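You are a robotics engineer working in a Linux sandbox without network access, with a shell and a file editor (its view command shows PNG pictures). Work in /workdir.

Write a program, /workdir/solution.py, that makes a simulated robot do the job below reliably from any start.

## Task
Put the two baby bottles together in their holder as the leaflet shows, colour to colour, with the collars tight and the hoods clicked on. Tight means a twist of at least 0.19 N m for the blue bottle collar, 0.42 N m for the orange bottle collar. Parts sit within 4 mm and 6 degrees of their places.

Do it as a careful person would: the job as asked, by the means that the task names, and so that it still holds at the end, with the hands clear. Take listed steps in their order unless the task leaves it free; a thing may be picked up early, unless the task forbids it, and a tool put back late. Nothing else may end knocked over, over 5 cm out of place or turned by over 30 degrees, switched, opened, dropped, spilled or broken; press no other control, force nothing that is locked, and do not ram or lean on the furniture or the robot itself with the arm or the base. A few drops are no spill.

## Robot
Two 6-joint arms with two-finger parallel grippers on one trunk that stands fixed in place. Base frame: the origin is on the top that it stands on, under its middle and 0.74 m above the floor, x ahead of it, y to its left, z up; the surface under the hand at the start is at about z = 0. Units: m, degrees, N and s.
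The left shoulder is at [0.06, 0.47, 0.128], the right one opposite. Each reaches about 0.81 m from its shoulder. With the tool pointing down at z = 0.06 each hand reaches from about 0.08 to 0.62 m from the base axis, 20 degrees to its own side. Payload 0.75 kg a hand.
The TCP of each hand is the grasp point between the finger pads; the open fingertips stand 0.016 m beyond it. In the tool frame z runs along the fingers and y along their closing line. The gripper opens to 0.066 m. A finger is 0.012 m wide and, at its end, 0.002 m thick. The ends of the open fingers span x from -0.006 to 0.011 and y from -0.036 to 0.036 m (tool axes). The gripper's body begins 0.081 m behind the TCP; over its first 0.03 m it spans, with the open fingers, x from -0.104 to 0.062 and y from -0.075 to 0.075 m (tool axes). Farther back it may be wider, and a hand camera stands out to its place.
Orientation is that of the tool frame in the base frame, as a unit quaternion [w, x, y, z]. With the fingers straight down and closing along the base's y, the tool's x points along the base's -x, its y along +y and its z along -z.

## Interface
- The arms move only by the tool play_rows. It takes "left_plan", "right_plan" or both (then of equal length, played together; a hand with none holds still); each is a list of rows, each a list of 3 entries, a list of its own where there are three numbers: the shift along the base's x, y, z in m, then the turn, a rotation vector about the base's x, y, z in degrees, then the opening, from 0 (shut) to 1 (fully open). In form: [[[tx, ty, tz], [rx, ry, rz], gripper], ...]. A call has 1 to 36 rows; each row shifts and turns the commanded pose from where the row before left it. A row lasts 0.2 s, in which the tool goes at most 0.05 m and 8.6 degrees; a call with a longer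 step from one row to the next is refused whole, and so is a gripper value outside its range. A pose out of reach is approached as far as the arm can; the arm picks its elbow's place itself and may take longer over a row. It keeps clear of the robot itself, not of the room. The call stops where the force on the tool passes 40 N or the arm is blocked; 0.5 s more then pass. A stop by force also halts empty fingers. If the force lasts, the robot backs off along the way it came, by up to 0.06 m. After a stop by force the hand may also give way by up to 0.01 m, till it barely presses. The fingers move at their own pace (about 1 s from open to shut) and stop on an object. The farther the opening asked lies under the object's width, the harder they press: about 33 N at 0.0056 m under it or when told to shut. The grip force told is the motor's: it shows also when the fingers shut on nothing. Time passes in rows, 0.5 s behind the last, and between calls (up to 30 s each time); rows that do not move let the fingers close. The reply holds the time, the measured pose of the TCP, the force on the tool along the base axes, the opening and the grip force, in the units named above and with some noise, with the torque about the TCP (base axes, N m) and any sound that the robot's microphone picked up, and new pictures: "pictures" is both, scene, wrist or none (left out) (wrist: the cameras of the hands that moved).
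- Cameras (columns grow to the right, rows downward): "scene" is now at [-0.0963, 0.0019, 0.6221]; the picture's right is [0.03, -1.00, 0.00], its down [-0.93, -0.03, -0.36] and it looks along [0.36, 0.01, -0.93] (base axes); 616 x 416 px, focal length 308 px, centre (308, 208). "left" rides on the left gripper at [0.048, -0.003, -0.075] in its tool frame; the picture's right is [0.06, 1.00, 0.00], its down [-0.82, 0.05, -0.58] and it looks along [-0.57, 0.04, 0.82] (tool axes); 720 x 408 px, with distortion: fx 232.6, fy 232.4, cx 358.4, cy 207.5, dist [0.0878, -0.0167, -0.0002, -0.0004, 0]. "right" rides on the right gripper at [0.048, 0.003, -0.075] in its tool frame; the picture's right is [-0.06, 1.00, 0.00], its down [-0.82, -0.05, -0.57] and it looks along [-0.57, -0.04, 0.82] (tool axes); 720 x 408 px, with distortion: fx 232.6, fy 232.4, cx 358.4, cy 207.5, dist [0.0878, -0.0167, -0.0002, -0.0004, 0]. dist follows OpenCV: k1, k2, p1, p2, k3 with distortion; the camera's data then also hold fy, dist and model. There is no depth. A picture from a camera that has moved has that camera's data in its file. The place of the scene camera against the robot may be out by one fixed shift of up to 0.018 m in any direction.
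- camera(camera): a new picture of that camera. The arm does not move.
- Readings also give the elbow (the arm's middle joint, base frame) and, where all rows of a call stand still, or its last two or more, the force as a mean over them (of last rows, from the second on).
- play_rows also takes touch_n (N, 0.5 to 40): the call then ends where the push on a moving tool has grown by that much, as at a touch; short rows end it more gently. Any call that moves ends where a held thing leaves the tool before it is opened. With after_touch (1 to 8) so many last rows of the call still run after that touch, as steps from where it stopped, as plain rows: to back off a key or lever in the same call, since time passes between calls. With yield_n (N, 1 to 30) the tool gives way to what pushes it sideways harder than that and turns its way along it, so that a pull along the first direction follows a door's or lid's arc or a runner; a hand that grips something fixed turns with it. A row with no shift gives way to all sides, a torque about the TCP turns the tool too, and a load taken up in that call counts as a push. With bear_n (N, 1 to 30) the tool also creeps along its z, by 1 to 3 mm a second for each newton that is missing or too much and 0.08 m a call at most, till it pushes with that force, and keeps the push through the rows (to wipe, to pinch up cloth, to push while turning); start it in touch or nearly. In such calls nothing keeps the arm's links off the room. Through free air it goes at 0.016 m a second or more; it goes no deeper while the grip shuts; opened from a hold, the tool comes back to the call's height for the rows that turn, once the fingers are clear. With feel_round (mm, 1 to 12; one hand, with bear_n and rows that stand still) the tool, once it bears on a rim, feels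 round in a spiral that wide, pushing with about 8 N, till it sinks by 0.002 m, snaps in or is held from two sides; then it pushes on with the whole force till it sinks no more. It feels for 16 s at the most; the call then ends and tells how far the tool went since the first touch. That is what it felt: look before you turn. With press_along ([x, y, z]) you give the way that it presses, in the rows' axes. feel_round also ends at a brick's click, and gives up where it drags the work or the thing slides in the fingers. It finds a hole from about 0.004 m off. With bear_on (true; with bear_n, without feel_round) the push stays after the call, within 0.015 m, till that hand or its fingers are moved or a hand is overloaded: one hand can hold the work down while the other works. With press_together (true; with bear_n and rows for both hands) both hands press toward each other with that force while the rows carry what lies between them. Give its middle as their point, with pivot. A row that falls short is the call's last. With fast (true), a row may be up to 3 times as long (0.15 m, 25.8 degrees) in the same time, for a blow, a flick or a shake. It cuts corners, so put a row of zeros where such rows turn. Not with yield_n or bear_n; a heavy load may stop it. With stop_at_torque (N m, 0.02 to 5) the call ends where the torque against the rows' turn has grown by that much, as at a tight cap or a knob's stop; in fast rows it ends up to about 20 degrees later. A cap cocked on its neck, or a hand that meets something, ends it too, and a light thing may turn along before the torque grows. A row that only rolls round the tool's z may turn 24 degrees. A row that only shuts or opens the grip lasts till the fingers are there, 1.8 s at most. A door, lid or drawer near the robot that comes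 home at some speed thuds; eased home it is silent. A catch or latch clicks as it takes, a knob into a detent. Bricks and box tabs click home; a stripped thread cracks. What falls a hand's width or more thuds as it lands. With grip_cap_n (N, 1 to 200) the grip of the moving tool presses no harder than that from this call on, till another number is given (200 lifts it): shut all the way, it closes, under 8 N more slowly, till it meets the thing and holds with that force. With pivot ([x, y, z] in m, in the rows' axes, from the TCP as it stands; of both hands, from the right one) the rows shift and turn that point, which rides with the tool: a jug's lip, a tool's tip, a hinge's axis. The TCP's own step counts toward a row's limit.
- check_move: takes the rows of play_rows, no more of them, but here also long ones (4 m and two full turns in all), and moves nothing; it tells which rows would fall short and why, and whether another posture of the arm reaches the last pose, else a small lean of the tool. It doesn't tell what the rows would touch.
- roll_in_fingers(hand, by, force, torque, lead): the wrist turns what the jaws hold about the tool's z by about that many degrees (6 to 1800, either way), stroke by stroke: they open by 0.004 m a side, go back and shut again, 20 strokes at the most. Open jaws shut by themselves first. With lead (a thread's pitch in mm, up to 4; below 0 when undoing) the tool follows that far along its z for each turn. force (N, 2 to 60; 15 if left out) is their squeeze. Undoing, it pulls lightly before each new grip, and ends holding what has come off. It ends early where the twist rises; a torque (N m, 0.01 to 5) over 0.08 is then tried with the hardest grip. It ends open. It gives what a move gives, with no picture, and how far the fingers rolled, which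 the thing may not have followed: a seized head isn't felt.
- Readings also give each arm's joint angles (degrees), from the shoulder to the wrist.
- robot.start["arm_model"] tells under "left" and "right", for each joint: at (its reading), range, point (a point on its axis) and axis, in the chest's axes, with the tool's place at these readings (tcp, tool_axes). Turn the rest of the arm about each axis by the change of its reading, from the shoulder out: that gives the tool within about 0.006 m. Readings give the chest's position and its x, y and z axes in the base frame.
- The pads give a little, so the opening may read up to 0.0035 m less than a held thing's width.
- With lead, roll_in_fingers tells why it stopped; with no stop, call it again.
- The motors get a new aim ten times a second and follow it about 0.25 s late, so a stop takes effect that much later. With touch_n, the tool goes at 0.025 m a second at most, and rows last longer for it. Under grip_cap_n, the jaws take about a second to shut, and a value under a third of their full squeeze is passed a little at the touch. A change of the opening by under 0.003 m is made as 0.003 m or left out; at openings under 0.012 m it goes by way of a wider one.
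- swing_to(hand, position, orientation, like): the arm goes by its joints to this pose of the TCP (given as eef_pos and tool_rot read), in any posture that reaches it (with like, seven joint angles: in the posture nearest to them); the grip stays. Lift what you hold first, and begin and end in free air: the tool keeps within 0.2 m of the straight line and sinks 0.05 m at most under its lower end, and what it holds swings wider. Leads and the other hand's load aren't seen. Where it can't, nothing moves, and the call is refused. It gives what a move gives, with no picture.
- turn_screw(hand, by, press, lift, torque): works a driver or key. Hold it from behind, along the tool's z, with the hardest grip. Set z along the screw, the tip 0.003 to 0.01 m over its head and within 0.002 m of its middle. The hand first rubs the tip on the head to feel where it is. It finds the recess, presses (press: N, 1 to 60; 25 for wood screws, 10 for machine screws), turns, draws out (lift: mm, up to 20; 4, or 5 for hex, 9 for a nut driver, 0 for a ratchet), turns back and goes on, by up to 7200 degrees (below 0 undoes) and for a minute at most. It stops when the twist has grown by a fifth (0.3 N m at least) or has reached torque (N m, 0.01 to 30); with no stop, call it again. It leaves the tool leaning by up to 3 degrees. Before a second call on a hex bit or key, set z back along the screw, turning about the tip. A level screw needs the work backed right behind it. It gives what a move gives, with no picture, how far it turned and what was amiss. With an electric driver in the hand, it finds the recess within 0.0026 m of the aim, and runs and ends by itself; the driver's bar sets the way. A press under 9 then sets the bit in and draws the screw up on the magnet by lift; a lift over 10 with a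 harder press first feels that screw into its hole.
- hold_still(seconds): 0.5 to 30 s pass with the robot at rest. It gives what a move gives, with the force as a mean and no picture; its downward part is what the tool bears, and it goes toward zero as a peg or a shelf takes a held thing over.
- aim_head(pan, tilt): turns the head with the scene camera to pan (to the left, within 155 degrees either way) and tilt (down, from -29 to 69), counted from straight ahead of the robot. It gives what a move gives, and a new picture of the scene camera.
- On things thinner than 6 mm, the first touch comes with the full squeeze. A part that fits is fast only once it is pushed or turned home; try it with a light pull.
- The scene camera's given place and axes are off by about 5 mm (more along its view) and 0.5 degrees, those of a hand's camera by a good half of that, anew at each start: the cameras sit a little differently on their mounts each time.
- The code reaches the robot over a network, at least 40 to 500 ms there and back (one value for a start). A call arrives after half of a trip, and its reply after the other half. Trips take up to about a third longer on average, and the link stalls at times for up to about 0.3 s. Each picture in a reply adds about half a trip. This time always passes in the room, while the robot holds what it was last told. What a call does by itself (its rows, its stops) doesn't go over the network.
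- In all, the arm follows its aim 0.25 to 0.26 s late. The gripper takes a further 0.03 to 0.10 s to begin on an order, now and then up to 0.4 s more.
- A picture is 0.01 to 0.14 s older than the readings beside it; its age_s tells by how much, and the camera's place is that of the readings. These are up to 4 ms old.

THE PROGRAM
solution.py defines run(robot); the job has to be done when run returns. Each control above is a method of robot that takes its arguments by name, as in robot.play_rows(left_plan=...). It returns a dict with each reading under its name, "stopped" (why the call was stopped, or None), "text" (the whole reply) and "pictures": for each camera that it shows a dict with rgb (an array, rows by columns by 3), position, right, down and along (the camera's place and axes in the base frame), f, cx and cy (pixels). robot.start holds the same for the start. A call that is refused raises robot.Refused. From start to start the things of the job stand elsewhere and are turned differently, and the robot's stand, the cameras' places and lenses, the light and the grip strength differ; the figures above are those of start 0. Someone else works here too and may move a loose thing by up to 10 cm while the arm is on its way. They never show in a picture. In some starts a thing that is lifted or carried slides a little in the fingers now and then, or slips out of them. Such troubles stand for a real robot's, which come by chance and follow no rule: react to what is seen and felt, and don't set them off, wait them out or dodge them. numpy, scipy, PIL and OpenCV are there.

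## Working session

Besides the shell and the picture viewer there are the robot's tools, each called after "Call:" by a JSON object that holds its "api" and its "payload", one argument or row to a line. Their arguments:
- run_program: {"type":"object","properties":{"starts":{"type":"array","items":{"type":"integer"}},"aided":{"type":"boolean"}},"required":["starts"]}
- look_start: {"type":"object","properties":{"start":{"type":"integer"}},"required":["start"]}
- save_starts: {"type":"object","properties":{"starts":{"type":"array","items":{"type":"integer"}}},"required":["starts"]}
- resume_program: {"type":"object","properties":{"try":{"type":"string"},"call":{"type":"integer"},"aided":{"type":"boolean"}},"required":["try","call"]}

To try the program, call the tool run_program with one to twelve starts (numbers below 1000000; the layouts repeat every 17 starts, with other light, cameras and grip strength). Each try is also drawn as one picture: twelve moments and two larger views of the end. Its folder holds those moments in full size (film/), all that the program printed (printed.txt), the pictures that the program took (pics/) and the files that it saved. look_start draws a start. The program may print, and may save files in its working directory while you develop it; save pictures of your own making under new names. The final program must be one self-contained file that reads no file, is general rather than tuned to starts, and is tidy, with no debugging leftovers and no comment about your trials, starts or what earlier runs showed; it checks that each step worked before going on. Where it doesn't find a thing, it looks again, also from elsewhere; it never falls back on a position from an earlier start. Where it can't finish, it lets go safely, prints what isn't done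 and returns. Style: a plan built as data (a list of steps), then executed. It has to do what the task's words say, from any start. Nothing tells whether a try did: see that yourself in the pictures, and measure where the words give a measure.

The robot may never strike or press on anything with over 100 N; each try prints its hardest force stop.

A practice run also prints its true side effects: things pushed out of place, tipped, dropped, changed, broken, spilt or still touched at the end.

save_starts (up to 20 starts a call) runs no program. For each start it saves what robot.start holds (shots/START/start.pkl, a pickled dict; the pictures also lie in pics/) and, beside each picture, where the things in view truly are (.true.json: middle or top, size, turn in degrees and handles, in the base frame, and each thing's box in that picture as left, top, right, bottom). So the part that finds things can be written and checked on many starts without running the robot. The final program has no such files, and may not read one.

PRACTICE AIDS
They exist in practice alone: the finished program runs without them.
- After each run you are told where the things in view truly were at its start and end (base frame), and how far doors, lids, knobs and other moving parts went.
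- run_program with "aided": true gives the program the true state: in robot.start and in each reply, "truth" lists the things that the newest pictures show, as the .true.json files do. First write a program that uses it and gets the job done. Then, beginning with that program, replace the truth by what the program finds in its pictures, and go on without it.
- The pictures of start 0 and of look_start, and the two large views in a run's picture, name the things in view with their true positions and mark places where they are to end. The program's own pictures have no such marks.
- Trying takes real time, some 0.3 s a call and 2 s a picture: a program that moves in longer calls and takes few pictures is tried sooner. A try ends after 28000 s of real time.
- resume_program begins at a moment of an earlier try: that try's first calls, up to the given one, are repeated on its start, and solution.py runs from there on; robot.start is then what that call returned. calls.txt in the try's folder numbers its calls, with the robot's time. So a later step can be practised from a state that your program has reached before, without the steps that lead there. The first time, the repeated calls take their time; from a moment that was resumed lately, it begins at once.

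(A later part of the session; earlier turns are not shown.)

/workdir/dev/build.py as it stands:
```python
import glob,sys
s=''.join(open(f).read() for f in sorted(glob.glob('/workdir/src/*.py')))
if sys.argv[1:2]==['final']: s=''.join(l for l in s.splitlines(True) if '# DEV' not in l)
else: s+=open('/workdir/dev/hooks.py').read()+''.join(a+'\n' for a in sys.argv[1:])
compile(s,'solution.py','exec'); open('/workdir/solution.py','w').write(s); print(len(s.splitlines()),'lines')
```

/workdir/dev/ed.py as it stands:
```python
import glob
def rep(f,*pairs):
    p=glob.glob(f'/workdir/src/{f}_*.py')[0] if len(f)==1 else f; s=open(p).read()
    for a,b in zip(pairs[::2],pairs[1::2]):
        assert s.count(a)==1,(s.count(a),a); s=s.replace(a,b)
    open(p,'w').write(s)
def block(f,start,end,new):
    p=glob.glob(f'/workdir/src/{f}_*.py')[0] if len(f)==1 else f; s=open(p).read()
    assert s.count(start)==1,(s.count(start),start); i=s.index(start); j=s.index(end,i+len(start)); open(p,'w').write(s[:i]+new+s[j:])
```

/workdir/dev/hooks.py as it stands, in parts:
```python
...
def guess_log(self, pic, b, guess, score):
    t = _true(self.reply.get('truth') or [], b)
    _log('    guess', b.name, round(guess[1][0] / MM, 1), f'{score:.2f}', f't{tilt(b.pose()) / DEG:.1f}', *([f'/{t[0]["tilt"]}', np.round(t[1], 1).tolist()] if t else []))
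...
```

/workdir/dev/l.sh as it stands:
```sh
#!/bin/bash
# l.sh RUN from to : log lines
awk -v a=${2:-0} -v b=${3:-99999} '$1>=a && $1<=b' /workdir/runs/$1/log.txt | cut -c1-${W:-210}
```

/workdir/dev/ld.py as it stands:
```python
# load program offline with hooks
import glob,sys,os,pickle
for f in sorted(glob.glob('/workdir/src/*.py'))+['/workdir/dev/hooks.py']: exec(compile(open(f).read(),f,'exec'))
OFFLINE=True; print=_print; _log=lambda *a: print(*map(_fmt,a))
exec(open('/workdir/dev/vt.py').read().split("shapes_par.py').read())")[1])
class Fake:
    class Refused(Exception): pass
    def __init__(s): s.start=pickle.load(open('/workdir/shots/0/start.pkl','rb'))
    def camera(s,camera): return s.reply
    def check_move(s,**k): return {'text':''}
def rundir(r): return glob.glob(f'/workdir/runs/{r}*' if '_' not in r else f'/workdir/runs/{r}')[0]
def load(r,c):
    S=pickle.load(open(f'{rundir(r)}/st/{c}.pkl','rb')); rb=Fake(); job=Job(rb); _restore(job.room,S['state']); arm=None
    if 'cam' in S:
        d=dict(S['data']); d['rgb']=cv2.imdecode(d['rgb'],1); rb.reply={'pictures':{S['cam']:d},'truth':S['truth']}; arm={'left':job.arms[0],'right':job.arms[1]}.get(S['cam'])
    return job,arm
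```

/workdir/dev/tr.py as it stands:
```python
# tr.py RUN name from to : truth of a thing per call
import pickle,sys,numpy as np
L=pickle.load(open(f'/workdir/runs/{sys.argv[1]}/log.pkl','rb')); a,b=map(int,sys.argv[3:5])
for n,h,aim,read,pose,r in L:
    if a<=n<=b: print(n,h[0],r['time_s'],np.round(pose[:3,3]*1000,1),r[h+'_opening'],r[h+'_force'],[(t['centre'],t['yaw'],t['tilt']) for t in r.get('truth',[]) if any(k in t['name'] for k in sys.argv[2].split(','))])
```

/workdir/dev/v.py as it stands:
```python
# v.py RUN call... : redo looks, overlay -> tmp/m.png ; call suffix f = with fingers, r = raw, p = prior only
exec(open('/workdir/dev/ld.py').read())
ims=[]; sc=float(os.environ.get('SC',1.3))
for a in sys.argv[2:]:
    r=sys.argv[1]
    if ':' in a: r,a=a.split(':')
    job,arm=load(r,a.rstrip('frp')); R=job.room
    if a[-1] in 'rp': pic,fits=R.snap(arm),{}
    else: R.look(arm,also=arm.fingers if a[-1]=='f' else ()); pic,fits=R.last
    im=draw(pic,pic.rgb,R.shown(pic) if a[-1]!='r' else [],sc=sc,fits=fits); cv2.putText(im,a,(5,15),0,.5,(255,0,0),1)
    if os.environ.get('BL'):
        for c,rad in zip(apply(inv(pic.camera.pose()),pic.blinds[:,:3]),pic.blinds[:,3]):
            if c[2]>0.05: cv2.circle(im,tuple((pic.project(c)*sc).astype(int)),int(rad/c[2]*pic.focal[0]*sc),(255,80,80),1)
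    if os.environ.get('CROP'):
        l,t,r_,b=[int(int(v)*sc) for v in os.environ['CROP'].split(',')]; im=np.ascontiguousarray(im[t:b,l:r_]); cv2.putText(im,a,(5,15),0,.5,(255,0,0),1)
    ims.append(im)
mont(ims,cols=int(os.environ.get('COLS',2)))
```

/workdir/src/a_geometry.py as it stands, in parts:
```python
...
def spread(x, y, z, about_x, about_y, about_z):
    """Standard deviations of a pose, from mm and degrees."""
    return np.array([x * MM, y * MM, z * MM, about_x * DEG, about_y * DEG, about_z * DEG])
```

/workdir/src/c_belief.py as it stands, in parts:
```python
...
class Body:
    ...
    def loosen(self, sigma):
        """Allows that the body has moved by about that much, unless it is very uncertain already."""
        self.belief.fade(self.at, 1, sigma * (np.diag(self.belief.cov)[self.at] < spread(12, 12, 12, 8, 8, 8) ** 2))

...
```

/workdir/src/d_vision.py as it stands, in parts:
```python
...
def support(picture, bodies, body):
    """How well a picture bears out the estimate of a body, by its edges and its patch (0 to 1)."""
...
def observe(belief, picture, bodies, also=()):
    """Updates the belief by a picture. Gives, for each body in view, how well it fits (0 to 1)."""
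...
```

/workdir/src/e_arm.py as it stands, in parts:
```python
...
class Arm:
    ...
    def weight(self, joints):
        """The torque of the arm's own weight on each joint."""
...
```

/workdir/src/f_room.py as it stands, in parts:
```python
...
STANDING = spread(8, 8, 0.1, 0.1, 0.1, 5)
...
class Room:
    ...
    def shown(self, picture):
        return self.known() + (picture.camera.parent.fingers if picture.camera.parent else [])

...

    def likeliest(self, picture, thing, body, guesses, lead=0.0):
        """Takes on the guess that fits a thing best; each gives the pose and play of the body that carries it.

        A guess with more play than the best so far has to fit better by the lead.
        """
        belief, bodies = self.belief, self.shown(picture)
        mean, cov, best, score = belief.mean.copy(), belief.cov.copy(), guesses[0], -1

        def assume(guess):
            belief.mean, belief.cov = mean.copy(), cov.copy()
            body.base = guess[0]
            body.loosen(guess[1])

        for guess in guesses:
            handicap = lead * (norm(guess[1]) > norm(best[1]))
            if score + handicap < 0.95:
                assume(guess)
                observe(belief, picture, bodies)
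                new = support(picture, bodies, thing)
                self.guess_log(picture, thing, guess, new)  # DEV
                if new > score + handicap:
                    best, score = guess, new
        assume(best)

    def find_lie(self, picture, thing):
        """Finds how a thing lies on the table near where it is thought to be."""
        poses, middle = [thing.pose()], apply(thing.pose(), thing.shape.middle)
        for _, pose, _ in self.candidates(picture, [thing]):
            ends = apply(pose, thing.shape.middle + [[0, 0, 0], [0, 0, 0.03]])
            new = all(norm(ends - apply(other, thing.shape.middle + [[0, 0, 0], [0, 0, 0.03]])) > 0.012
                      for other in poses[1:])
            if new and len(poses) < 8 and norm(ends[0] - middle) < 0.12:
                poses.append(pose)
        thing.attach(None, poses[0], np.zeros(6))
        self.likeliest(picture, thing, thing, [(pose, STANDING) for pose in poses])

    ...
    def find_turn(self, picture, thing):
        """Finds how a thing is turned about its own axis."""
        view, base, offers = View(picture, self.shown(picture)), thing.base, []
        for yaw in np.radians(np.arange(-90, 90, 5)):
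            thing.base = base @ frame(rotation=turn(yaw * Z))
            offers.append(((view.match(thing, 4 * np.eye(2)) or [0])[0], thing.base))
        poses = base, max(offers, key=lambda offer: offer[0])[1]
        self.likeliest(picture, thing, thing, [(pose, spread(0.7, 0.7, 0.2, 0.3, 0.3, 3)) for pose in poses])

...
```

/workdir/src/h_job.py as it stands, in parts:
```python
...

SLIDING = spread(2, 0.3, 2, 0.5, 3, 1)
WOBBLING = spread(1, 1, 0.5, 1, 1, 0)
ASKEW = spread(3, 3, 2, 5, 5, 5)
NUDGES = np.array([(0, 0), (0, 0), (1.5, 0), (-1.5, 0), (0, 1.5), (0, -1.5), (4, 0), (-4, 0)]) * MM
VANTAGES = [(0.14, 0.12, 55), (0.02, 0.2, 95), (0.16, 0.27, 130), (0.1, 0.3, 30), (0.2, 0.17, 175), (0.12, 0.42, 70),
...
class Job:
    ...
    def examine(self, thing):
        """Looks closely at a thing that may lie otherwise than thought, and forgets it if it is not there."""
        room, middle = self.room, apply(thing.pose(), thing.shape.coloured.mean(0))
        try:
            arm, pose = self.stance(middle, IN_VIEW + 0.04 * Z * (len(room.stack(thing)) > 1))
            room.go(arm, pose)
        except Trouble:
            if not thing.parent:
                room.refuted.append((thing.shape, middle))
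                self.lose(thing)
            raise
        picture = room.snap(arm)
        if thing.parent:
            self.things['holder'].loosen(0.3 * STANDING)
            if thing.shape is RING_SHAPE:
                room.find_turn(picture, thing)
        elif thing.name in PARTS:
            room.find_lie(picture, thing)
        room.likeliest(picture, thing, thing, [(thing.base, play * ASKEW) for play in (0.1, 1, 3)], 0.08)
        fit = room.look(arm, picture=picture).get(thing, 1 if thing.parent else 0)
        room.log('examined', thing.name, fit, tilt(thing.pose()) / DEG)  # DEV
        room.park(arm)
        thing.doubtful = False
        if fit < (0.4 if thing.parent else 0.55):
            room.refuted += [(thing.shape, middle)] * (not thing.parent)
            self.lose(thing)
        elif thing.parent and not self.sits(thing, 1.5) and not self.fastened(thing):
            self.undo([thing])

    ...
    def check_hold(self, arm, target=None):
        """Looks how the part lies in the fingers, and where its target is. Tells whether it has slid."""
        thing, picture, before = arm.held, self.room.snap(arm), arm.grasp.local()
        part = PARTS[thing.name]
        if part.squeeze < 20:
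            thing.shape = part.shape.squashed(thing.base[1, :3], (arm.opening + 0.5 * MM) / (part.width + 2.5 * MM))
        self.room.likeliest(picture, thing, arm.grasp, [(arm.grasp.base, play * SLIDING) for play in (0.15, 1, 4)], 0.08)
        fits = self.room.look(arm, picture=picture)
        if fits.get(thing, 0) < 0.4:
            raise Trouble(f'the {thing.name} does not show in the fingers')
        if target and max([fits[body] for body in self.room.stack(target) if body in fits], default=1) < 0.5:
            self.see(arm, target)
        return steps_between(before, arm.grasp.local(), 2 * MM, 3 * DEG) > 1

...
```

```bash
cd /workdir && cat > tmp/e.py <<'EOF'
exec(open('/workdir/dev/ed.py').read())
block('f','    def likeliest(','    def find_lie','''    def likeliest(self, picture, thing, body, guesses):
        """Takes on the guess that fits a thing best. A guess is a pose and a play of its carrier, and a weight."""
        belief, bodies = self.belief, self.shown(picture)
        mean, cov, best, top = belief.mean.copy(), belief.cov.copy(), guesses[0], 0

        def assume(pose, play, _):
            belief.mean, belief.cov, body.base = mean.copy(), cov.copy(), pose
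            body.loosen(play)

        for guess in guesses:
            if top < 0.95 * guess[2]:
                assume(*guess)
                observe(belief, picture, bodies)
                score = guess[2] * support(picture, bodies, thing)
                self.guess_log(picture, thing, guess, score / guess[2])  # DEV
                if score > top:
                    best, top = guess, score
        assume(*best)

''')
rep('f','[(pose, STANDING) for pose','[(pose, STANDING, 1) for pose','''        poses = base, max(offers, key=lambda offer: offer[0])[1]
        self.likeliest(picture, thing, thing, [(pose, spread(0.7, 0.7, 0.2, 0.3, 0.3, 3)) for pose in poses])''',
'''        best, play = max(offers, key=lambda offer: offer[0])[1], spread(0.7, 0.7, 0.2, 0.3, 0.3, 3)
        self.likeliest(picture, thing, thing, [(base, play, 1), (best, play, 1)])''')
rep('h',"[(arm.grasp.base, play * SLIDING) for play in (0.15, 1, 4)], 0.08)","[(arm.grasp.base, *play) for play in PLAYS_IN_HAND])",
"[(thing.base, play * ASKEW) for play in (0.1, 1, 3)], 0.08)","[(thing.base, *play) for play in PLAYS_AT_REST])",
"SLIDING = spread(2, 0.3, 2, 0.5, 3, 1)\n","""PLAYS_IN_HAND = [(spread(0.3, 0.05, 0.3, 0.1, 0.4, 0.15), 1), (spread(6, 0.4, 6, 0.5, 2, 1), 0.92),
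                 (spread(8, 1, 8, 2, 12, 4), 0.78)]
PLAYS_AT_REST = [(spread(0.3, 0.3, 0.2, 0.5, 0.5, 0.5), 1), (spread(3, 3, 2, 4, 4, 4), 0.85),
                 (spread(9, 9, 6, 15, 15, 15), 0.72)]
""","ASKEW = spread(3, 3, 2, 5, 5, 5)\n","")
EOF
python3 tmp/e.py; python3 dev/build.py "TWIST_TRUTH=True" "TRIES=dict.fromkeys(TRIES,3)"
```

```text
1903 lines
```

Call:
{"api": "run_program", "payload": {
  "starts": [0,4,9,5],
  "aided": true
}}

```text
start 0: the program ran to its end; ended at 1144 s after 526 calls; force stops 0; side effects: none; picture: runs/025_start0/film.png
truly, at the start (base frame, m): bottle holder middle [0.133, -0.049, 0.015], turned -91.0 degrees; blue baby bottle middle [0.117, 0.133, 0.058], turned 179.0 degrees; bottle teat middle [0.097, 0.241, 0.021], turned 99.0 degrees; orange baby bottle middle [0.24, -0.238, 0.058], turned 61.0 degrees; bottle teat middle [0.014, -0.147, 0.021], turned 0.0 degrees; orange handle ring middle [0.157, -0.336, 0.025], turned -180.0 degrees; blue bottle collar middle [0.245, -0.15, 0.009], turned -111.0 degrees; blue bottle hood middle [0.247, 0.182, 0.022], turned 15.0 degrees; orange bottle collar middle [0.151, 0.319, 0.009], turned -113.0 degrees; orange bottle hood middle [-0.003, -0.253, 0.022], turned 128.0 degrees; leaflet middle [0.405, -0.119, 0.133], turned -88.0 degrees; mug middle [0.48, 0.47, 0.048], turned -50.0 degrees
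truly, at the end (base frame, m): bottle holder middle [0.134, -0.048, 0.015], turned -92.0 degrees; blue baby bottle middle [0.134, 0.012, 0.064], turned 108.0 degrees; orange baby bottle middle [0.132, -0.108, 0.064], turned 85.0 degrees; bottle teat middle [0.132, -0.108, 0.137], turned -8.0 degrees; orange handle ring middle [0.132, -0.109, 0.085], turned -92.0 degrees; blue bottle collar middle [0.134, 0.012, 0.119], turned -178.0 degrees; blue bottle hood middle [0.134, 0.012, 0.143], turned -1.0 degrees; orange bottle collar middle [0.132, -0.108, 0.118], turned 4.0 degrees; orange bottle hood middle [0.132, -0.108, 0.143], turned 98.0 degrees; mug middle [0.48, 0.47, 0.048], turned -50.0 degrees; leaflet middle [0.405, -0.119, 0.133], turned -88.0 degrees
526 Both bottles are put together.
526 pics 122 real 1723 cpu 86

start 4: the program ran to its end; ended at 943 s after 485 calls; force stops 1, the hardest at 40 N; side effects: none; picture: runs/025_start4/film.png
truly, at the start (base frame, m): bottle holder middle [0.185, 0.138, 0.015], turned -86.0 degrees; blue baby bottle middle [0.292, -0.033, 0.058], turned 179.0 degrees; bottle teat middle [0.209, 0.512, 0.021], turned -112.0 degrees; orange baby bottle middle [0.15, -0.247, 0.058], turned -159.0 degrees; bottle teat middle [0.091, -0.006, 0.021], turned -169.0 degrees; orange handle ring middle [-0.011, -0.218, 0.025], turned -105.0 degrees; blue bottle collar middle [0.272, -0.197, 0.009], turned 49.0 degrees; blue bottle hood middle [0.295, 0.242, 0.022], turned 37.0 degrees; orange bottle collar middle [0.286, 0.354, 0.009], turned -19.0 degrees; orange bottle hood middle [0.085, -0.118, 0.022], turned -115.0 degrees; leaflet middle [0.491, 0.051, 0.133], turned -96.0 degrees; mug middle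 [0.53, 0.62, 0.048], turned -50.0 degrees
truly, at the end (base frame, m): bottle holder middle [0.185, 0.142, 0.015], turned -86.0 degrees; blue baby bottle middle [0.18, 0.202, 0.064], turned 15.0 degrees; bottle teat middle [0.179, 0.202, 0.137], turned 42.0 degrees; orange baby bottle middle [0.188, 0.083, 0.064], turned -155.0 degrees; bottle teat middle [0.189, 0.082, 0.137], turned 138.0 degrees; orange handle ring middle [0.188, 0.082, 0.085], turned -86.0 degrees; blue bottle collar middle [0.18, 0.202, 0.119], turned -91.0 degrees; blue bottle hood middle [0.295, 0.242, 0.022], turned 37.0 degrees; orange bottle collar middle [0.286, 0.354, 0.009], turned -19.0 degrees; orange bottle hood middle [0.085, -0.118, 0.022], turned -115.0 degrees; mug middle [0.53, 0.62, 0.048], turned -50.0 degrees
109 Trying to fit the blue bottle: the blue bottle does not go in
445 Trying to screw the blue collar: the blue collar does not sit right
464 Trying to screw the blue collar: the blue collar does not sit right
483 Trying to screw the blue collar: the blue collar does not sit right
485 Not done: screw the blue collar, fit the orange collar, screw the orange collar, align the handle ring, tighten the blue collar, tighten the orange collar, alig
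485 pics 103 real 1312 cpu 59

start 9: the program ran to its end; ended at 1049 s after 529 calls; force stops 0; side effects: none; picture: runs/025_start9/film.png
truly, at the start (base frame, m): bottle holder middle [0.286, 0.189, 0.015], turned 75.0 degrees; blue baby bottle middle [0.153, 0.044, 0.058], turned -18.0 degrees; bottle teat middle [0.171, 0.226, 0.021], turned 68.0 degrees; orange baby bottle middle [0.0, -0.104, 0.058], turned -147.0 degrees; bottle teat middle [0.308, -0.166, 0.021], turned 43.0 degrees; orange handle ring middle [0.216, -0.392, 0.025], turned -32.0 degrees; blue bottle collar middle [0.214, -0.119, 0.009], turned 79.0 degrees; blue bottle hood middle [0.13, 0.331, 0.022], turned -143.0 degrees; orange bottle collar middle [0.064, 0.093, 0.009], turned 162.0 degrees; orange bottle hood middle [0.096, -0.266, 0.022], turned 133.0 degrees; leaflet middle [0.486, 0.006, 0.133], turned -86.0 degrees; mug middle [0.53, 0.57, 0.048], turned -50.0 degrees
truly, at the end (base frame, m): bottle holder middle [0.286, 0.189, 0.015], turned 74.0 degrees; blue baby bottle middle [0.301, 0.247, 0.064], turned -76.0 degrees; orange baby bottle middle [0.271, 0.132, 0.064], turned -174.0 degrees; orange handle ring middle [0.271, 0.132, 0.085], turned -107.0 degrees; blue bottle collar middle [0.301, 0.247, 0.119], turned 22.0 degrees; blue bottle hood middle [0.301, 0.247, 0.143], turned -96.0 degrees; orange bottle collar middle [0.271, 0.132, 0.118], turned -172.0 degrees; orange bottle hood middle [0.271, 0.132, 0.143], turned 145.0 degrees; mug middle [0.53, 0.57, 0.048], turned -50.0 degrees
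529 Both bottles are put together.
529 pics 120 real 1538 cpu 74

start 5: the program ran to its end; ended at 438 s after 190 calls; force stops 0; side effects: none; picture: runs/025_start5/film.png
truly, at the start (base frame, m): bottle holder middle [0.174, -0.012, 0.015], turned -85.0 degrees; blue baby bottle middle [0.042, 0.118, 0.058], turned 82.0 degrees; bottle teat middle [0.282, -0.044, 0.021], turned 91.0 degrees; orange baby bottle middle [0.282, 0.072, 0.058], turned -6.0 degrees; bottle teat middle [0.075, -0.126, 0.021], turned 15.0 degrees; orange handle ring middle [0.161, -0.219, 0.025], turned -108.0 degrees; blue bottle collar middle [0.031, -0.334, 0.009], turned 180.0 degrees; blue bottle hood middle [0.256, 0.179, 0.022], turned -167.0 degrees; orange bottle collar middle [0.157, 0.25, 0.009], turned -148.0 degrees; orange bottle hood middle [0.256, -0.3, 0.022], turned 130.0 degrees; leaflet middle [0.446, 0.024, 0.133], turned -89.0 degrees
truly, at the end (base frame, m): bottle holder middle [0.173, -0.01, 0.015], turned -85.0 degrees; blue baby bottle middle [0.169, 0.051, 0.064], turned 98.0 degrees; bottle teat middle [0.282, -0.044, 0.021], turned 91.0 degrees; orange baby bottle middle [0.179, -0.07, 0.064], turned -30.0 degrees; bottle teat middle [0.075, -0.126, 0.021], turned 15.0 degrees; orange handle ring middle [0.09, -0.264, 0.017], turned -126.0 degrees; blue bottle collar middle [0.031, -0.334, 0.009], turned 180.0 degrees; blue bottle hood middle [0.256, 0.179, 0.022], turned -167.0 degrees; orange bottle collar middle [0.157, 0.25, 0.009], turned -148.0 degrees; orange bottle hood middle [0.256, -0.3, 0.022], turned 130.0 degrees; mug middle [0.53, 0.52, 0.048], turned -50.0 degrees
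157 Trying to fit the handle ring: the handle ring is not where it was
172 Trying to fit the handle ring: the handle ring is not where it was
187 Trying to fit the handle ring: the handle ring has moved
190 Not done: fit the handle ring, fit the blue teat, fit the orange teat, fit the blue collar, screw the blue collar, fit the orange collar, screw the orange colla
190 pics 44 real 580 cpu 47
```

```bash
cd /workdir; W=190 dev/l.sh 025_start4 20 125 | grep -v "^[0-9]* go\|settle" | head -90
```

```text
21 look right n=6  
23 STEP 1 fit blue bottle pics 11 t 52 cpu 5.573
24 look scene n=11 mug 0.65 
24 offer blue bottle 0.3447 left pitch 10 goal None 0
27 look left n=3  
30 look left n=2 bbott 0.97 [-2.1, 1.7, -0.5] t0.0/0 
36 closed blue bottle 0.0522
40     guess blue bottle 0.3 0.48 t0.4 /2 [-3.4, 2.7, 0.7]
40     guess blue bottle 6 0.49 t0.7 /2 [-3.3, 2.5, 0.6]
40     guess blue bottle 8 0.51 t0.9 /2 [-3.4, 2.4, 0.6]
40 look left n=4 bbott 1.00 [-3.4, 2.7, 0.7] t0.4/2 
43     guess blue bottle 0.3 0.46 t0.2 /2 [-3.4, 2.0, 0.4]
43     guess blue bottle 6 0.70 t2.1 /2 [-3.0, 1.4, 1.9]
43     guess blue bottle 8 0.70 t2.1 /2 [-3.0, 1.4, 2.0]
43 look left n=5 bbott 1.00 [-3.0, 1.4, 1.9] t2.1/2 
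45     guess blue bottle 0.3 0.77 t0.2 /0 [-2.8, 1.5, 2.1]
45     guess blue bottle 6 0.77 t0.2 /0 [-2.9, 1.6, 2.2]
45 look left n=5 bbott 1.00 [-2.8, 1.6, 2.1] t0.2/0 
48 lower 17.5 left 17.4 off [-0.021, -0.545]
49 lower 11 left 9.825 off [0.2, -1.0]
50 lower 4.5 left 3.041 off [0.601, 0.013]
51 lower -2 left 2.168 off [1.0, -0.6]
53     guess blue bottle 0.3 0.76 t0.4 /1 [-3.3, 1.5, 1.6]
53     guess blue bottle 6 0.76 t0.5 /1 [-3.3, 1.5, 1.8]
53 look left n=5 bbott 1.00 [-3.3, 1.5, 1.6] t0.4/1; hold 0.85 [-2.5, 1.8, 0.0] t0.1/0 
56 lower 17.5 left 17.48 off [0.132, -0.064]
57 lower 11 left 9.933 off [0.092, 0.088]
58 lower 4.5 left 3.816 off [-0.137, 0.499]
59 lower -2 left 2.364 off [0.306, -0.685]
61     guess blue bottle 0.3 0.63 t0.5 /2 [-3.2, 1.0, 1.8]
61     guess blue bottle 6 0.76 t0.9 /2 [-3.2, 1.2, 1.9]
61     guess blue bottle 8 0.76 t0.9 /2 [-3.2, 1.2, 1.9]
61 look left n=4 bbott 1.00 [-3.3, 1.2, 2.0] t0.9/2 
64 lower 17.5 left 16.86 off [-0.2, 0.9]
65 lower 11 left 9.737 off [-0.6, 2.0]
66 lower 4.5 left 4.931 off [-0.8, 2.1]
67 lower -2 left 2.601 off [-0.282, 0.297]
69     guess blue bottle 0.3 0.60 t0.2 /2 [-2.6, 0.3, 2.4]
69     guess blue bottle 6 0.80 t1.5 /2 [-2.9, 0.9, 2.0]
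69     guess blue bottle 8 0.79 t1.5 /2 [-2.9, 0.9, 2.0]
69 look left n=5 bbott 1.00 [-2.9, 0.9, 2.1] t1.5/2; hold 0.86 [-2.7, 1.3, 0.0] t0.1/0 
74 lower 17.5 left 15.51 off [0.6, -0.8]
75 lower 11 left 9.992 off [0.5, -1.1]
76 lower 4.5 left 4.009 off [0.465, -0.606]
77 lower -2 left 2.497 off [0.6, -1.9]
79     guess blue bottle 0.3 0.61 t0.1 /2 [-2.4, 1.1, 2.4]
79     guess blue bottle 6 0.80 t1.1 /2 [-2.6, 1.6, 2.2]
79     guess blue bottle 8 0.81 t1.1 /2 [-2.6, 1.6, 2.2]
79 look left n=5 bbott 1.00 [-2.6, 1.6, 2.2] t1.1/2; hold 0.85 [-2.7, 1.5, 0.0] t0.1/0 
87 lower 17.5 left 15.77 off [0.4, 1.0]
88 lower 11 left 10.33 off [0.8, 1.1]
89 lower 4.5 left 3.243 off [1.3, 0.9]
90 lower -2 left 2.655 off [1.3, 0.6]
92     guess blue bottle 0.3 0.77 t0.3 /1 [-3.4, 0.7, 2.4]
92     guess blue bottle 6 0.78 t0.6 /1 [-3.4, 0.8, 2.3]
92 look left n=5 bbott 1.00 [-3.4, 0.8, 2.4] t0.3/1; hold 0.85 [-2.7, 0.7, -0.0] t0.1/0 
98 lower 17.5 left 15.47 off [-1.5, 0.2]
99 lower 11 left 10.24 off [-1.8, -0.1]
100 lower 4.5 left 2.759 off [-2.0, 0.1]
101 lower -2 left 3 off [-1.1, -2.3]
103     guess blue bottle 0.3 0.53 t0.2 /3 [-2.4, -0.2, 2.3]
103     guess blue bottle 6 0.58 t0.2 /3 [-2.5, 0.2, 4.1]
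103     guess blue bottle 8 0.75 t1.5 /3 [-2.3, 0.7, 2.4]
103 look left n=5 bbott 0.98 [-2.3, 0.7, 2.4] t1.5/3; hold 0.86 [-2.7, 0.9, -0.0] t0.1/0 
105 lower 17.5 left 23.67 off [-0.2, -0.9]
108     guess blue bottle 0.3 0.19 t0.1 /7 [-1.9, -0.6, 2.0]
108     guess blue bottle 6 0.43 t0.3 /7 [-2.0, -0.4, 6.0]
108     guess blue bottle 8 0.43 t0.4 /7 [-2.0, -0.4, 6.1]
108 look left n=4 bbott 0.80 [-2.0, -0.5, 6.1] t0.3/7 
109 PRINT Trying to fit the blue bottle: the blue bottle does not go in
114     guess blue bottle 0.3 0.39 t0.9 /7 [-3.6, -1.0, 6.5]
114     guess blue bottle 6 0.40 t0.9 /7 [-3.6, -1.0, 6.4]
114     guess blue bottle 8 0.39 t0.9 /7 [-3.6, -1.0, 6.5]
114 look left n=3 bbott 0.68 [-3.5, -1.0, 6.5] t0.9/7 
123     guess blue bottle 0.3 0.38 t0.7 /5 [-3.6, -0.6, 5.8]
123     guess blue bottle 6 0.39 t0.7 /5 [-3.6, -0.6, 5.7]
123     guess blue bottle 8 0.40 t0.5 /5 [-3.5, -0.6, 5.5]
123 look left n=3 bbott 0.69 [-3.6, -0.6, 5.8] t0.7/5 
```

```bash
cd /workdir && W=190 dev/l.sh 025_start5 76 190 | grep -v "^[0-9]* go\|settle" | head -100
```

```text
76 look scene n=11  
76 offer orange bottle 0.3116 left pitch 10 goal None 0
79 look left n=5  
82 look left n=4 obott 0.92 [-2.6, 0.9, -0.5] t0.0/0; bbott 0.83 [-2.3, 0.7, -0.5] t0.2/0 
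84 closed orange bottle 0.0522
88     guess orange bottle 0.3 0.43 t0.2 /0 [-3.0, 1.1, -0.1]
88     guess orange bottle 6 0.48 t1.8 /0 [-3.1, 0.9, 2.6]
88     guess orange bottle 8 0.47 t2.6 /0 [-2.9, 0.9, 3.6]
88 look left n=5 obott 1.00 [-3.1, 0.9, 2.6] t1.8/0 
91     guess orange bottle 0.3 0.54 t0.0 /2 [-2.6, 1.2, 3.4]
91     guess orange bottle 6 0.55 t0.1 /2 [-2.6, 1.3, 3.6]
91     guess orange bottle 8 0.56 t0.2 /2 [-2.5, 1.3, 3.6]
91 look left n=5 obott 1.00 [-2.6, 1.2, 3.4] t0.0/2; hold 0.72 [-2.6, 1.0, 0.0] t0.1/0 
93     guess orange bottle 0.3 0.54 t0.1 /2 [-2.9, 1.0, 3.1]
93     guess orange bottle 6 0.56 t0.0 /2 [-2.9, 1.0, 3.3]
93     guess orange bottle 8 0.60 t0.2 /2 [-2.7, 1.0, 3.2]
93 look left n=5 obott 0.99 [-2.9, 1.0, 3.1] t0.1/2; hold 0.73 [-2.6, 1.1, 0.0] t0.1/0 
97 lower 17.5 left 17.41 off [0.3, -1.2]
98 lower 11 left 13.55 off [-0.239, -0.353]
99 lower 4.5 left 5.569 off [-0.373, -0.075]
100 lower -2 left 3.686 off [-0.17, -0.433]
102     guess orange bottle 0.3 0.49 t0.2 /2 [-3.5, 0.5, 3.1]
102     guess orange bottle 6 0.61 t1.1 /2 [-3.5, 1.0, 2.2]
102     guess orange bottle 8 0.60 t1.2 /2 [-3.5, 0.9, 2.1]
102 look left n=5 obott 1.00 [-3.6, 0.9, 2.2] t1.1/2; hold 0.76 [-2.7, 0.5, 0.0] t0.1/0 
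110 lower 17.5 left 17.85 off [0.087, 0.157]
111 lower 11 left 11.62 off [0.114, -0.085]
112 lower 4.5 left 4.146 off [-0.149, 0.374]
113 lower -2 left 2.443 off [0.31, -0.511]
115     guess orange bottle 0.3 0.61 t0.1 /1 [-3.5, 1.6, 2.6]
115     guess orange bottle 6 0.61 t0.2 /1 [-3.5, 1.6, 2.5]
115     guess orange bottle 8 0.61 t0.2 /1 [-3.5, 1.6, 2.4]
115 look left n=5 obott 1.00 [-3.5, 1.6, 2.6] t0.1/1; hold 0.75 [-2.7, 0.6, 0.0] t0.2/0 
117 lower 17.5 left 18.4 off [-0.1, 1.3]
118 lower 11 left 11.33 off [-0.4, 1.6]
119 lower 4.5 left 4.749 off [-0.3, 1.7]
120 lower -2 left 2.324 off [-0.6, 1.2]
126     guess orange bottle 0.3 0.62 t0.4 /1 [-2.6, 1.7, 1.8]
126     guess orange bottle 6 0.63 t0.6 /1 [-2.6, 1.8, 1.7]
126     guess orange bottle 8 0.63 t0.6 /1 [-2.6, 1.8, 1.6]
126 look left n=4 obott 1.00 [-2.6, 1.7, 1.8] t0.4/1 
134 lower 17.5 left 16.32 off [-0.1, -0.8]
135 lower 11 left 10.32 off [-0.1, -1.3]
136 lower 4.5 left 5.926 off [-0.0, -0.9]
137 lower -2 left 2.424 off [-0.4, -0.9]
139     guess orange bottle 0.3 0.52 t0.2 /1 [-2.5, 1.3, 2.6]
139     guess orange bottle 6 0.64 t0.7 /1 [-2.6, 1.5, 2.4]
139     guess orange bottle 8 0.63 t0.8 /1 [-2.6, 1.5, 2.2]
139 look left n=5 obott 1.00 [-2.5, 1.4, 2.3] t0.7/1; hold 0.79 [-2.8, 1.0, 0.0] t0.2/0 
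143 lower 17.5 left 17.2 off [0.8, 0.1]
144 lower 11 left 10.24 off [0.468, 0.071]
145 lower 4.5 left 2.851 off [0.8, 0.4]
146 lower -2 left 1.906 off [0.513, 0.6]
149 look left n=7 hold 0.80 [-2.8, 1.2, 0.0] t0.2/0; obott 1.00 [-3.1, 1.6, 0.6] t0.3/0; bteat 1.00 [-3.0, -0.1, -0.5] t0.0/0 
150 confirm orange bottle [-0.1, -0.7, 1.1] 0.2694
150 STEP 3 fit handle ring pics 31 t 319.5 cpu 23.51
153 look scene n=11  
153 offer handle ring 0.01379 right pitch 0 goal None 0
156 look right n=7 hring 0.00 [76.6, 27.9, 8.0] t0.0/69 yaw7.9 
157 look right n=7 hring 0.00 [76.5, 27.9, 8.0] t0.0/69 yaw7.9; bhood 0.68 
157 PRINT Trying to fit the handle ring: the handle ring is not where it was
159 STEP 3 fit handle ring pics 34 t 344.2 cpu 26.6
161 look scene n=11  
164     guess handle ring 8 0.78 t69.0 /69 [-4.6, 0.8, 0.3]
164     guess handle ring 8 0.77 t69.0 /69 [-4.5, 0.8, 0.3]
164     guess handle ring 8 0.04 t69.0 /69 [-5.7, 2.7, 0.3]
164     guess handle ring 0.3 0.78 t68.9 /69 [-4.5, 0.8, 0.3]
164     guess handle ring 3 0.77 t68.7 /69 [-4.5, 0.7, 0.6]
164 look right n=9 hring 0.94 [-4.5, 0.8, 0.3] t68.9/69 yaw-0.5; bcoll 1.00 [-4.6, 0.9, -0.5] t0.0/0 
164 examined handle ring 0.9369 68.91
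165 offer handle ring 5.443 right pitch 64 goal [0.0, -0.22] 0
168 look right n=5 hring 0.90 [-4.5, 0.8, 0.3] t68.8/69 yaw-0.6; oteat 0.83 [-3.6, 1.2, -0.5] t0.0/0 
171 look right n=3 hring 0.00 [-9.5, 8.8, 0.3] t68.8/69 yaw4.4; oteat 0.97 [-3.6, 1.2, -0.5] t0.0/0 
172 look right n=3 hring 0.00 [-9.5, 8.8, 0.3] t68.8/69 yaw4.4; oteat 0.95 [-3.6, 1.3, -0.5] t0.0/0 
172 PRINT Trying to fit the handle ring: the handle ring is not where it was
174 STEP 3 fit handle ring pics 39 t 391.9 cpu 40.91
176 look scene n=11  
179     guess handle ring 8 0.78 t68.8 /69 [-4.0, 0.9, 0.3]
179     guess handle ring 8 0.80 t69.0 /69 [-4.1, 0.9, 0.3]
179     guess handle ring 0.3 0.80 t68.9 /69 [-4.1, 0.9, 0.3]
179     guess handle ring 3 0.79 t68.8 /69 [-4.0, 0.7, 0.6]
179 look right n=8 hring 0.94 [-4.1, 0.9, 0.3] t68.9/69 yaw-0.3; bcoll 0.99 [-4.7, 0.8, -0.5] t0.0/0 
179 examined handle ring 0.9372 68.92
180 offer handle ring 5.457 right pitch 64 goal [0.0, -0.22] 0
183 look right n=4 hring 0.90 [-4.1, 0.8, 0.4] t68.9/69 yaw-0.3; hold 0.64 
186 look right n=2 hring 0.00 [-8.1, 8.8, 0.4] t68.9/69 yaw3.7 
187 look right n=2 hring 0.43 [-5.4, 1.3, 0.4] t68.9/69 yaw2.3 
187 PRINT Trying to fit the handle ring: the handle ring has moved
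190 PRINT Not done: fit the handle ring, fit the blue teat, fit the orange teat, fit the blue collar, screw the blue collar, fit the orange collar, screw the orange collar, align the handle 
190 PRINT pics 44 real 580 cpu 47
```

```bash
cd /workdir; export OMP_NUM_THREADS=1 OPENBLAS_NUM_THREADS=1; python3 dev/tr.py 025_start5 "ring" 150 172 | cut -c1-170; SC=1 COLS=2 python3 dev/v.py 025_start5 156r 164 168 171p >/dev/null
```

```text
150 l 319.5 [175.8 -68.9 153.5] 0.0659 [0.0, 1.7, -3.7] [([0.161, -0.219, 0.025], -108.0, 0)]
151 l 327.5 [301.3 429.9 270.1] 0.0659 [7.7, -1.6, 3.6] [([0.161, -0.219, 0.025], -108.0, 0)]
152 l 328.9 [301.1 429.9 270.1] 0.0659 [4.8, -1.6, 1.9] [([0.161, -0.219, 0.025], -108.0, 0)]
155 r 335.0 [ 159.9 -214.7  114.6] 0.0659 [2.4, 2.8, -0.5] [([0.081, -0.246, 0.017], -116.0, 69)]
158 l 341.2 [300.8 430.3 270.3] 0.0659 [2.0, -0.9, 0.0] [([0.081, -0.246, 0.017], -116.0, 69)]
158 r 341.2 [ 160.1 -215.3  114.2] 0.0659 [2.0, 1.1, -0.9] [([0.081, -0.246, 0.017], -116.0, 69)]
159 r 344.2 [ 160.7 -215.   168.9] 0.0659 [1.4, 1.0, -3.7] [([0.081, -0.246, 0.017], -116.0, 69)]
160 r 349.0 [ 299.5 -429.8  267.6] 0.0659 [-2.9, 0.1, -6.0] [([0.081, -0.246, 0.017], -116.0, 69)]
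163 r 361.8 [  81.7 -290.4  113.5] 0.0659 [-0.3, 6.9, 1.8] [([0.081, -0.246, 0.017], -116.0, 69)]
165 r 370.8 [ 299.3 -430.2  266.2] 0.0659 [-4.6, -1.0, -6.3] [([0.081, -0.246, 0.017], -116.0, 69)]
167 r 377.4 [ 103.2 -199.7   82.5] 0.0659 [-0.2, 0.8, 0.0] [([0.081, -0.246, 0.017], -116.0, 69)]
169 r 379.9 [ 104.1 -198.9   75.5] 0.0659 [-0.7, -1.6, -0.3] [([0.081, -0.246, 0.017], -116.0, 69)]
170 r 382.7 [ 101.4 -198.6   28.5] 0.0659 [0.7, 3.9, 0.0] [([0.086, -0.254, 0.017], -121.0, 69)]
```

View /workdir/tmp/m.png

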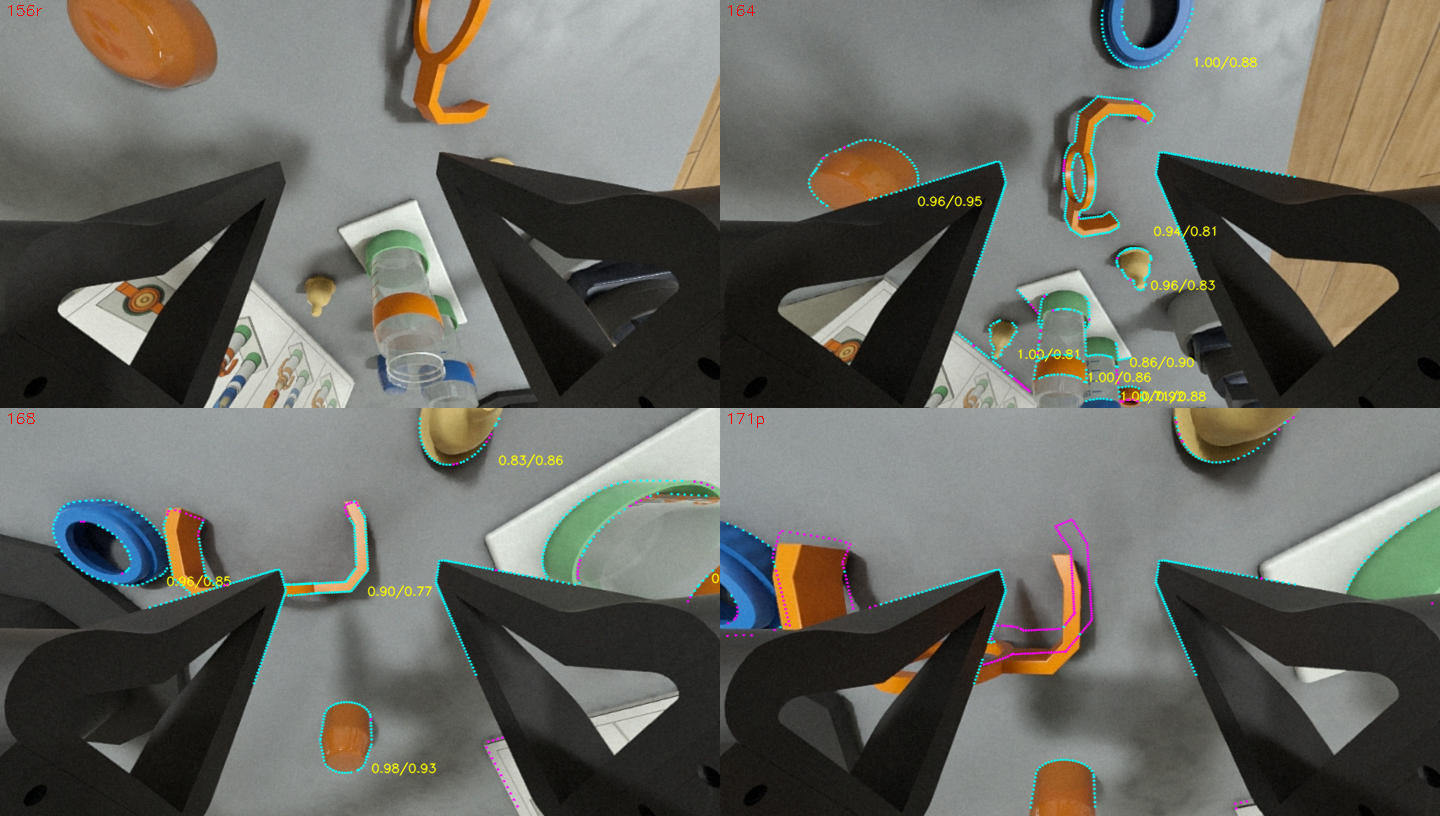

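```bash
cd /workdir && grep "STEP\|PRINT\|!!" runs/025_start4/log.txt | cut -c1-200; W=200 dev/l.sh 025_start4 385 465 | grep -v "^[0-9]* go\|settle" | head -50
```

```text
0 STEP 0 survey table pics 0 t 0 cpu 0.3896
23 STEP 1 fit blue bottle pics 11 t 52 cpu 5.573
109 PRINT Trying to fit the blue bottle: the blue bottle does not go in
131    !! ['stopped in row 4 (left hand): the force on the tool passed its limit at 40 N (the readings are from after the stop); the commanded pose is now the measured one']
167 STEP 1 fit blue bottle pics 31 t 295.4 cpu 18.05
197 STEP 2 fit orange bottle pics 38 t 354.3 cpu 21.78
231 STEP 3 fit handle ring pics 45 t 412.3 cpu 25.57
266 STEP 4 fit blue teat pics 52 t 478.4 cpu 28.83
298 STEP 5 fit orange teat pics 59 t 540.1 cpu 33.64
330 STEP 6 fit blue collar pics 66 t 603.3 cpu 37.52
407 STEP 7 screw blue collar pics 86 t 742.4 cpu 50.3
445 PRINT Trying to screw the blue collar: the blue collar does not sit right
446 STEP 7 screw blue collar pics 93 t 850.3 cpu 54.03
464 PRINT Trying to screw the blue collar: the blue collar does not sit right
465 STEP 7 screw blue collar pics 98 t 895.6 cpu 56.39
483 PRINT Trying to screw the blue collar: the blue collar does not sit right
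485 PRINT Not done: screw the blue collar, fit the orange collar, screw the orange collar, align the handle ring, tighten the blue collar, tighten the orange collar, align the handle ring, fit the blu
485 PRINT pics 103 real 1312 cpu 59
386     guess blue collar 0.3 0.80 t0.2 /0 [-3.8, 1.3, 0.4]
386     guess blue collar 6 0.80 t0.2 /0 [-3.8, 1.3, 0.4]
386 look left n=7 bcoll 0.92 [-3.9, 1.3, 0.4] t0.2/0; bteat 0.00 [8.4, -34.7, -50.3] t0.2/0 
389     guess blue collar 0.3 0.77 t0.1 /0 [-3.5, 1.4, -0.4]
389     guess blue collar 6 0.78 t0.1 /0 [-3.6, 1.4, -0.4]
389 look left n=6 bcoll 0.88 [-3.5, 1.4, -0.4] t0.1/0; oteat 0.89 [-3.7, 1.5, -0.2] t0.1/0; hold 0.63 
392     guess blue collar 0.3 0.88 t0.2 /0 [-3.0, 0.9, 0.5]
392 look left n=7 bcoll 0.97 [-3.0, 0.9, 0.5] t0.2/0; bteat 0.46 [0.9, -5.9, -11.0] t3.7/0; oteat 0.94 [-3.7, 1.4, -0.2] t0.1/0; hring 1.00 [-3.0, 1.2, -0.4] t0.1/0 yaw0.2 
393 look left n=7 bcoll 0.96 [-3.0, 0.9, 0.5] t0.2/0; bteat 0.47 [0.9, -5.9, -11.0] t3.7/0; oteat 0.96 [-3.7, 1.4, -0.2] t0.1/0; hring 1.00 [-3.0, 1.2, -0.4] t0.1/0 yaw0.2 
394 look left n=7 bcoll 0.97 [-3.0, 0.9, 0.5] t0.2/0; bteat 0.58 [0.0, -6.8, -10.6] t3.9/0; oteat 0.96 [-3.7, 1.4, -0.2] t0.1/0; hring 1.00 [-3.0, 1.1, -0.4] t0.1/0 yaw0.2 
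402 lower 2.75 left 3.046 off [-0.9, -0.1]
403 lower -2 left 0.9288 off [-0.615, 0.14]
406 look left n=7 bteat 0.04 [-2.7, -2.3, 4.7] t5.8/0; bcoll 0.77 [-3.0, 0.0, 0.3] t4.8/0; oteat 0.93 [-3.7, 1.4, -0.2] t0.0/0; hring 0.98 [-4.0, 1.2, -0.4] t0.1/0 yaw0.1 
407 confirm blue collar [2.5, 0.5, 3.4] 0.9841
407 STEP 7 screw blue collar pics 86 t 742.4 cpu 50.3
409 look scene n=10 oteat 0.67; bcoll 0.59; bteat 0.33; mug 0.67 
412     guess blue teat 0.3 0.03 t7.1 /0 [-3.2, -0.2, 4.3]
412     guess blue teat 3 0.89 t1.0 /0 [-5.3, 3.5, 3.4]
412 look left n=9 bcoll 0.80 [-3.3, 0.7, 3.4] t7.1/0; bteat 1.00 [-5.3, 3.6, 3.5] t1.1/0; bbott 0.67 
412 examined blue teat 1 1.089
413 turner left 0 88.77 310
415 look left n=6 bcoll 0.61 [-3.0, 0.5, 2.9] t7.5/0; bteat 1.00 [-3.7, 1.1, -0.6] t0.4/0 
417 look left n=6 bcoll 0.78 [-3.2, 0.0, 0.3] t6.4/0; bteat 1.00 [-4.0, 0.7, -0.1] t0.4/0 
421 closed blue collar 0.0488
427 look left n=7 bteat 1.00 [-3.3, 0.4, 0.1] t0.7/0; bcoll 0.91 [-3.5, 0.1, 0.3] t3.8/0; bbott 0.95 [-5.0, 3.1, 3.4] t5.4/0; hold 0.88 [-4.1, 0.7, 0.1] t0.3/0 
430 closed blue collar 0.0488
436 look left n=7 bteat 0.82 [-4.1, -0.4, 0.3] t0.7/0; bcoll 0.99 [-3.3, 0.6, 0.6] t2.6/0; bbott 1.00 [-4.2, 3.1, 3.4] t5.1/0; hold 0.88 [-4.3, 0.9, 0.1] t0.3/0 
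439 closed blue collar 0.0488
444 look left n=7 bteat 0.79 [-2.6, 0.3, 0.1] t0.9/0; bcoll 0.85 [-2.9, 1.1, 0.5] t2.0/0; oteat 0.87 [-3.9, 1.2, -0.2] t0.1/0; hring 0.99 [-3.3, 1.1, -0.3] t0.1/0 yaw-0.0; bbott 0.80 [-3.3, 3.6, 3.2] 
445 confirm blue collar [1.4, 0.4, -2.7] 2.963
445 PRINT Trying to screw the blue collar: the blue collar does not sit right
446 STEP 7 screw blue collar pics 93 t 850.3 cpu 54.03
449 look scene n=10 oteat 0.58 
452     guess blue collar 0.3 0.86 t1.5 /0 [-3.0, 1.2, 0.3]
452 look left n=8 bteat 0.94 [-2.7, 0.3, -0.0] t1.0/0; bcoll 0.95 [-3.0, 1.2, 0.3] t1.5/0; bbott 0.21 
452 examined blue collar 0.9459 1.528
453 turner left 0 88.5 310
455 look left n=8 bteat 0.89 [-2.9, 0.4, 0.0] t0.9/0; bcoll 0.95 [-3.2, 1.2, 0.4] t1.1/0; hring 1.00 [-3.4, 1.2, -0.2] t0.1/0 yaw-0.0; bbott 0.67 
457 look left n=7 bteat 0.83 [-3.3, 0.4, -0.0] t0.7/0; bcoll 0.91 [-3.5, 1.3, 0.8] t0.6/0; hring 0.83 [-3.5, 1.2, -0.2] t0.1/0 yaw-0.0; bbott 0.81 [-4.0, 4.1, 2.7] t5.2/0 
459 closed blue collar 0.0488
463 look left n=9 bteat 0.91 [-3.6, 1.0, -0.1] t1.1/0; bcoll 0.98 [-3.3, 0.8, 0.9] t0.3/0; oteat 0.94 [-3.9, 1.6, -0.1] t0.1/0; hring 1.00 [-3.2, 1.5, -0.2] t0.1/0 yaw-0.1; bbott 0.79 [-3.7, 3.9, 2.6]
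464 confirm blue collar [1.0, 0.1, -1.5] 4.927
464 PRINT Trying to screw the blue collar: the blue collar does not sit right
465 STEP 7 screw blue collar pics 98 t 895.6 cpu 56.39
```

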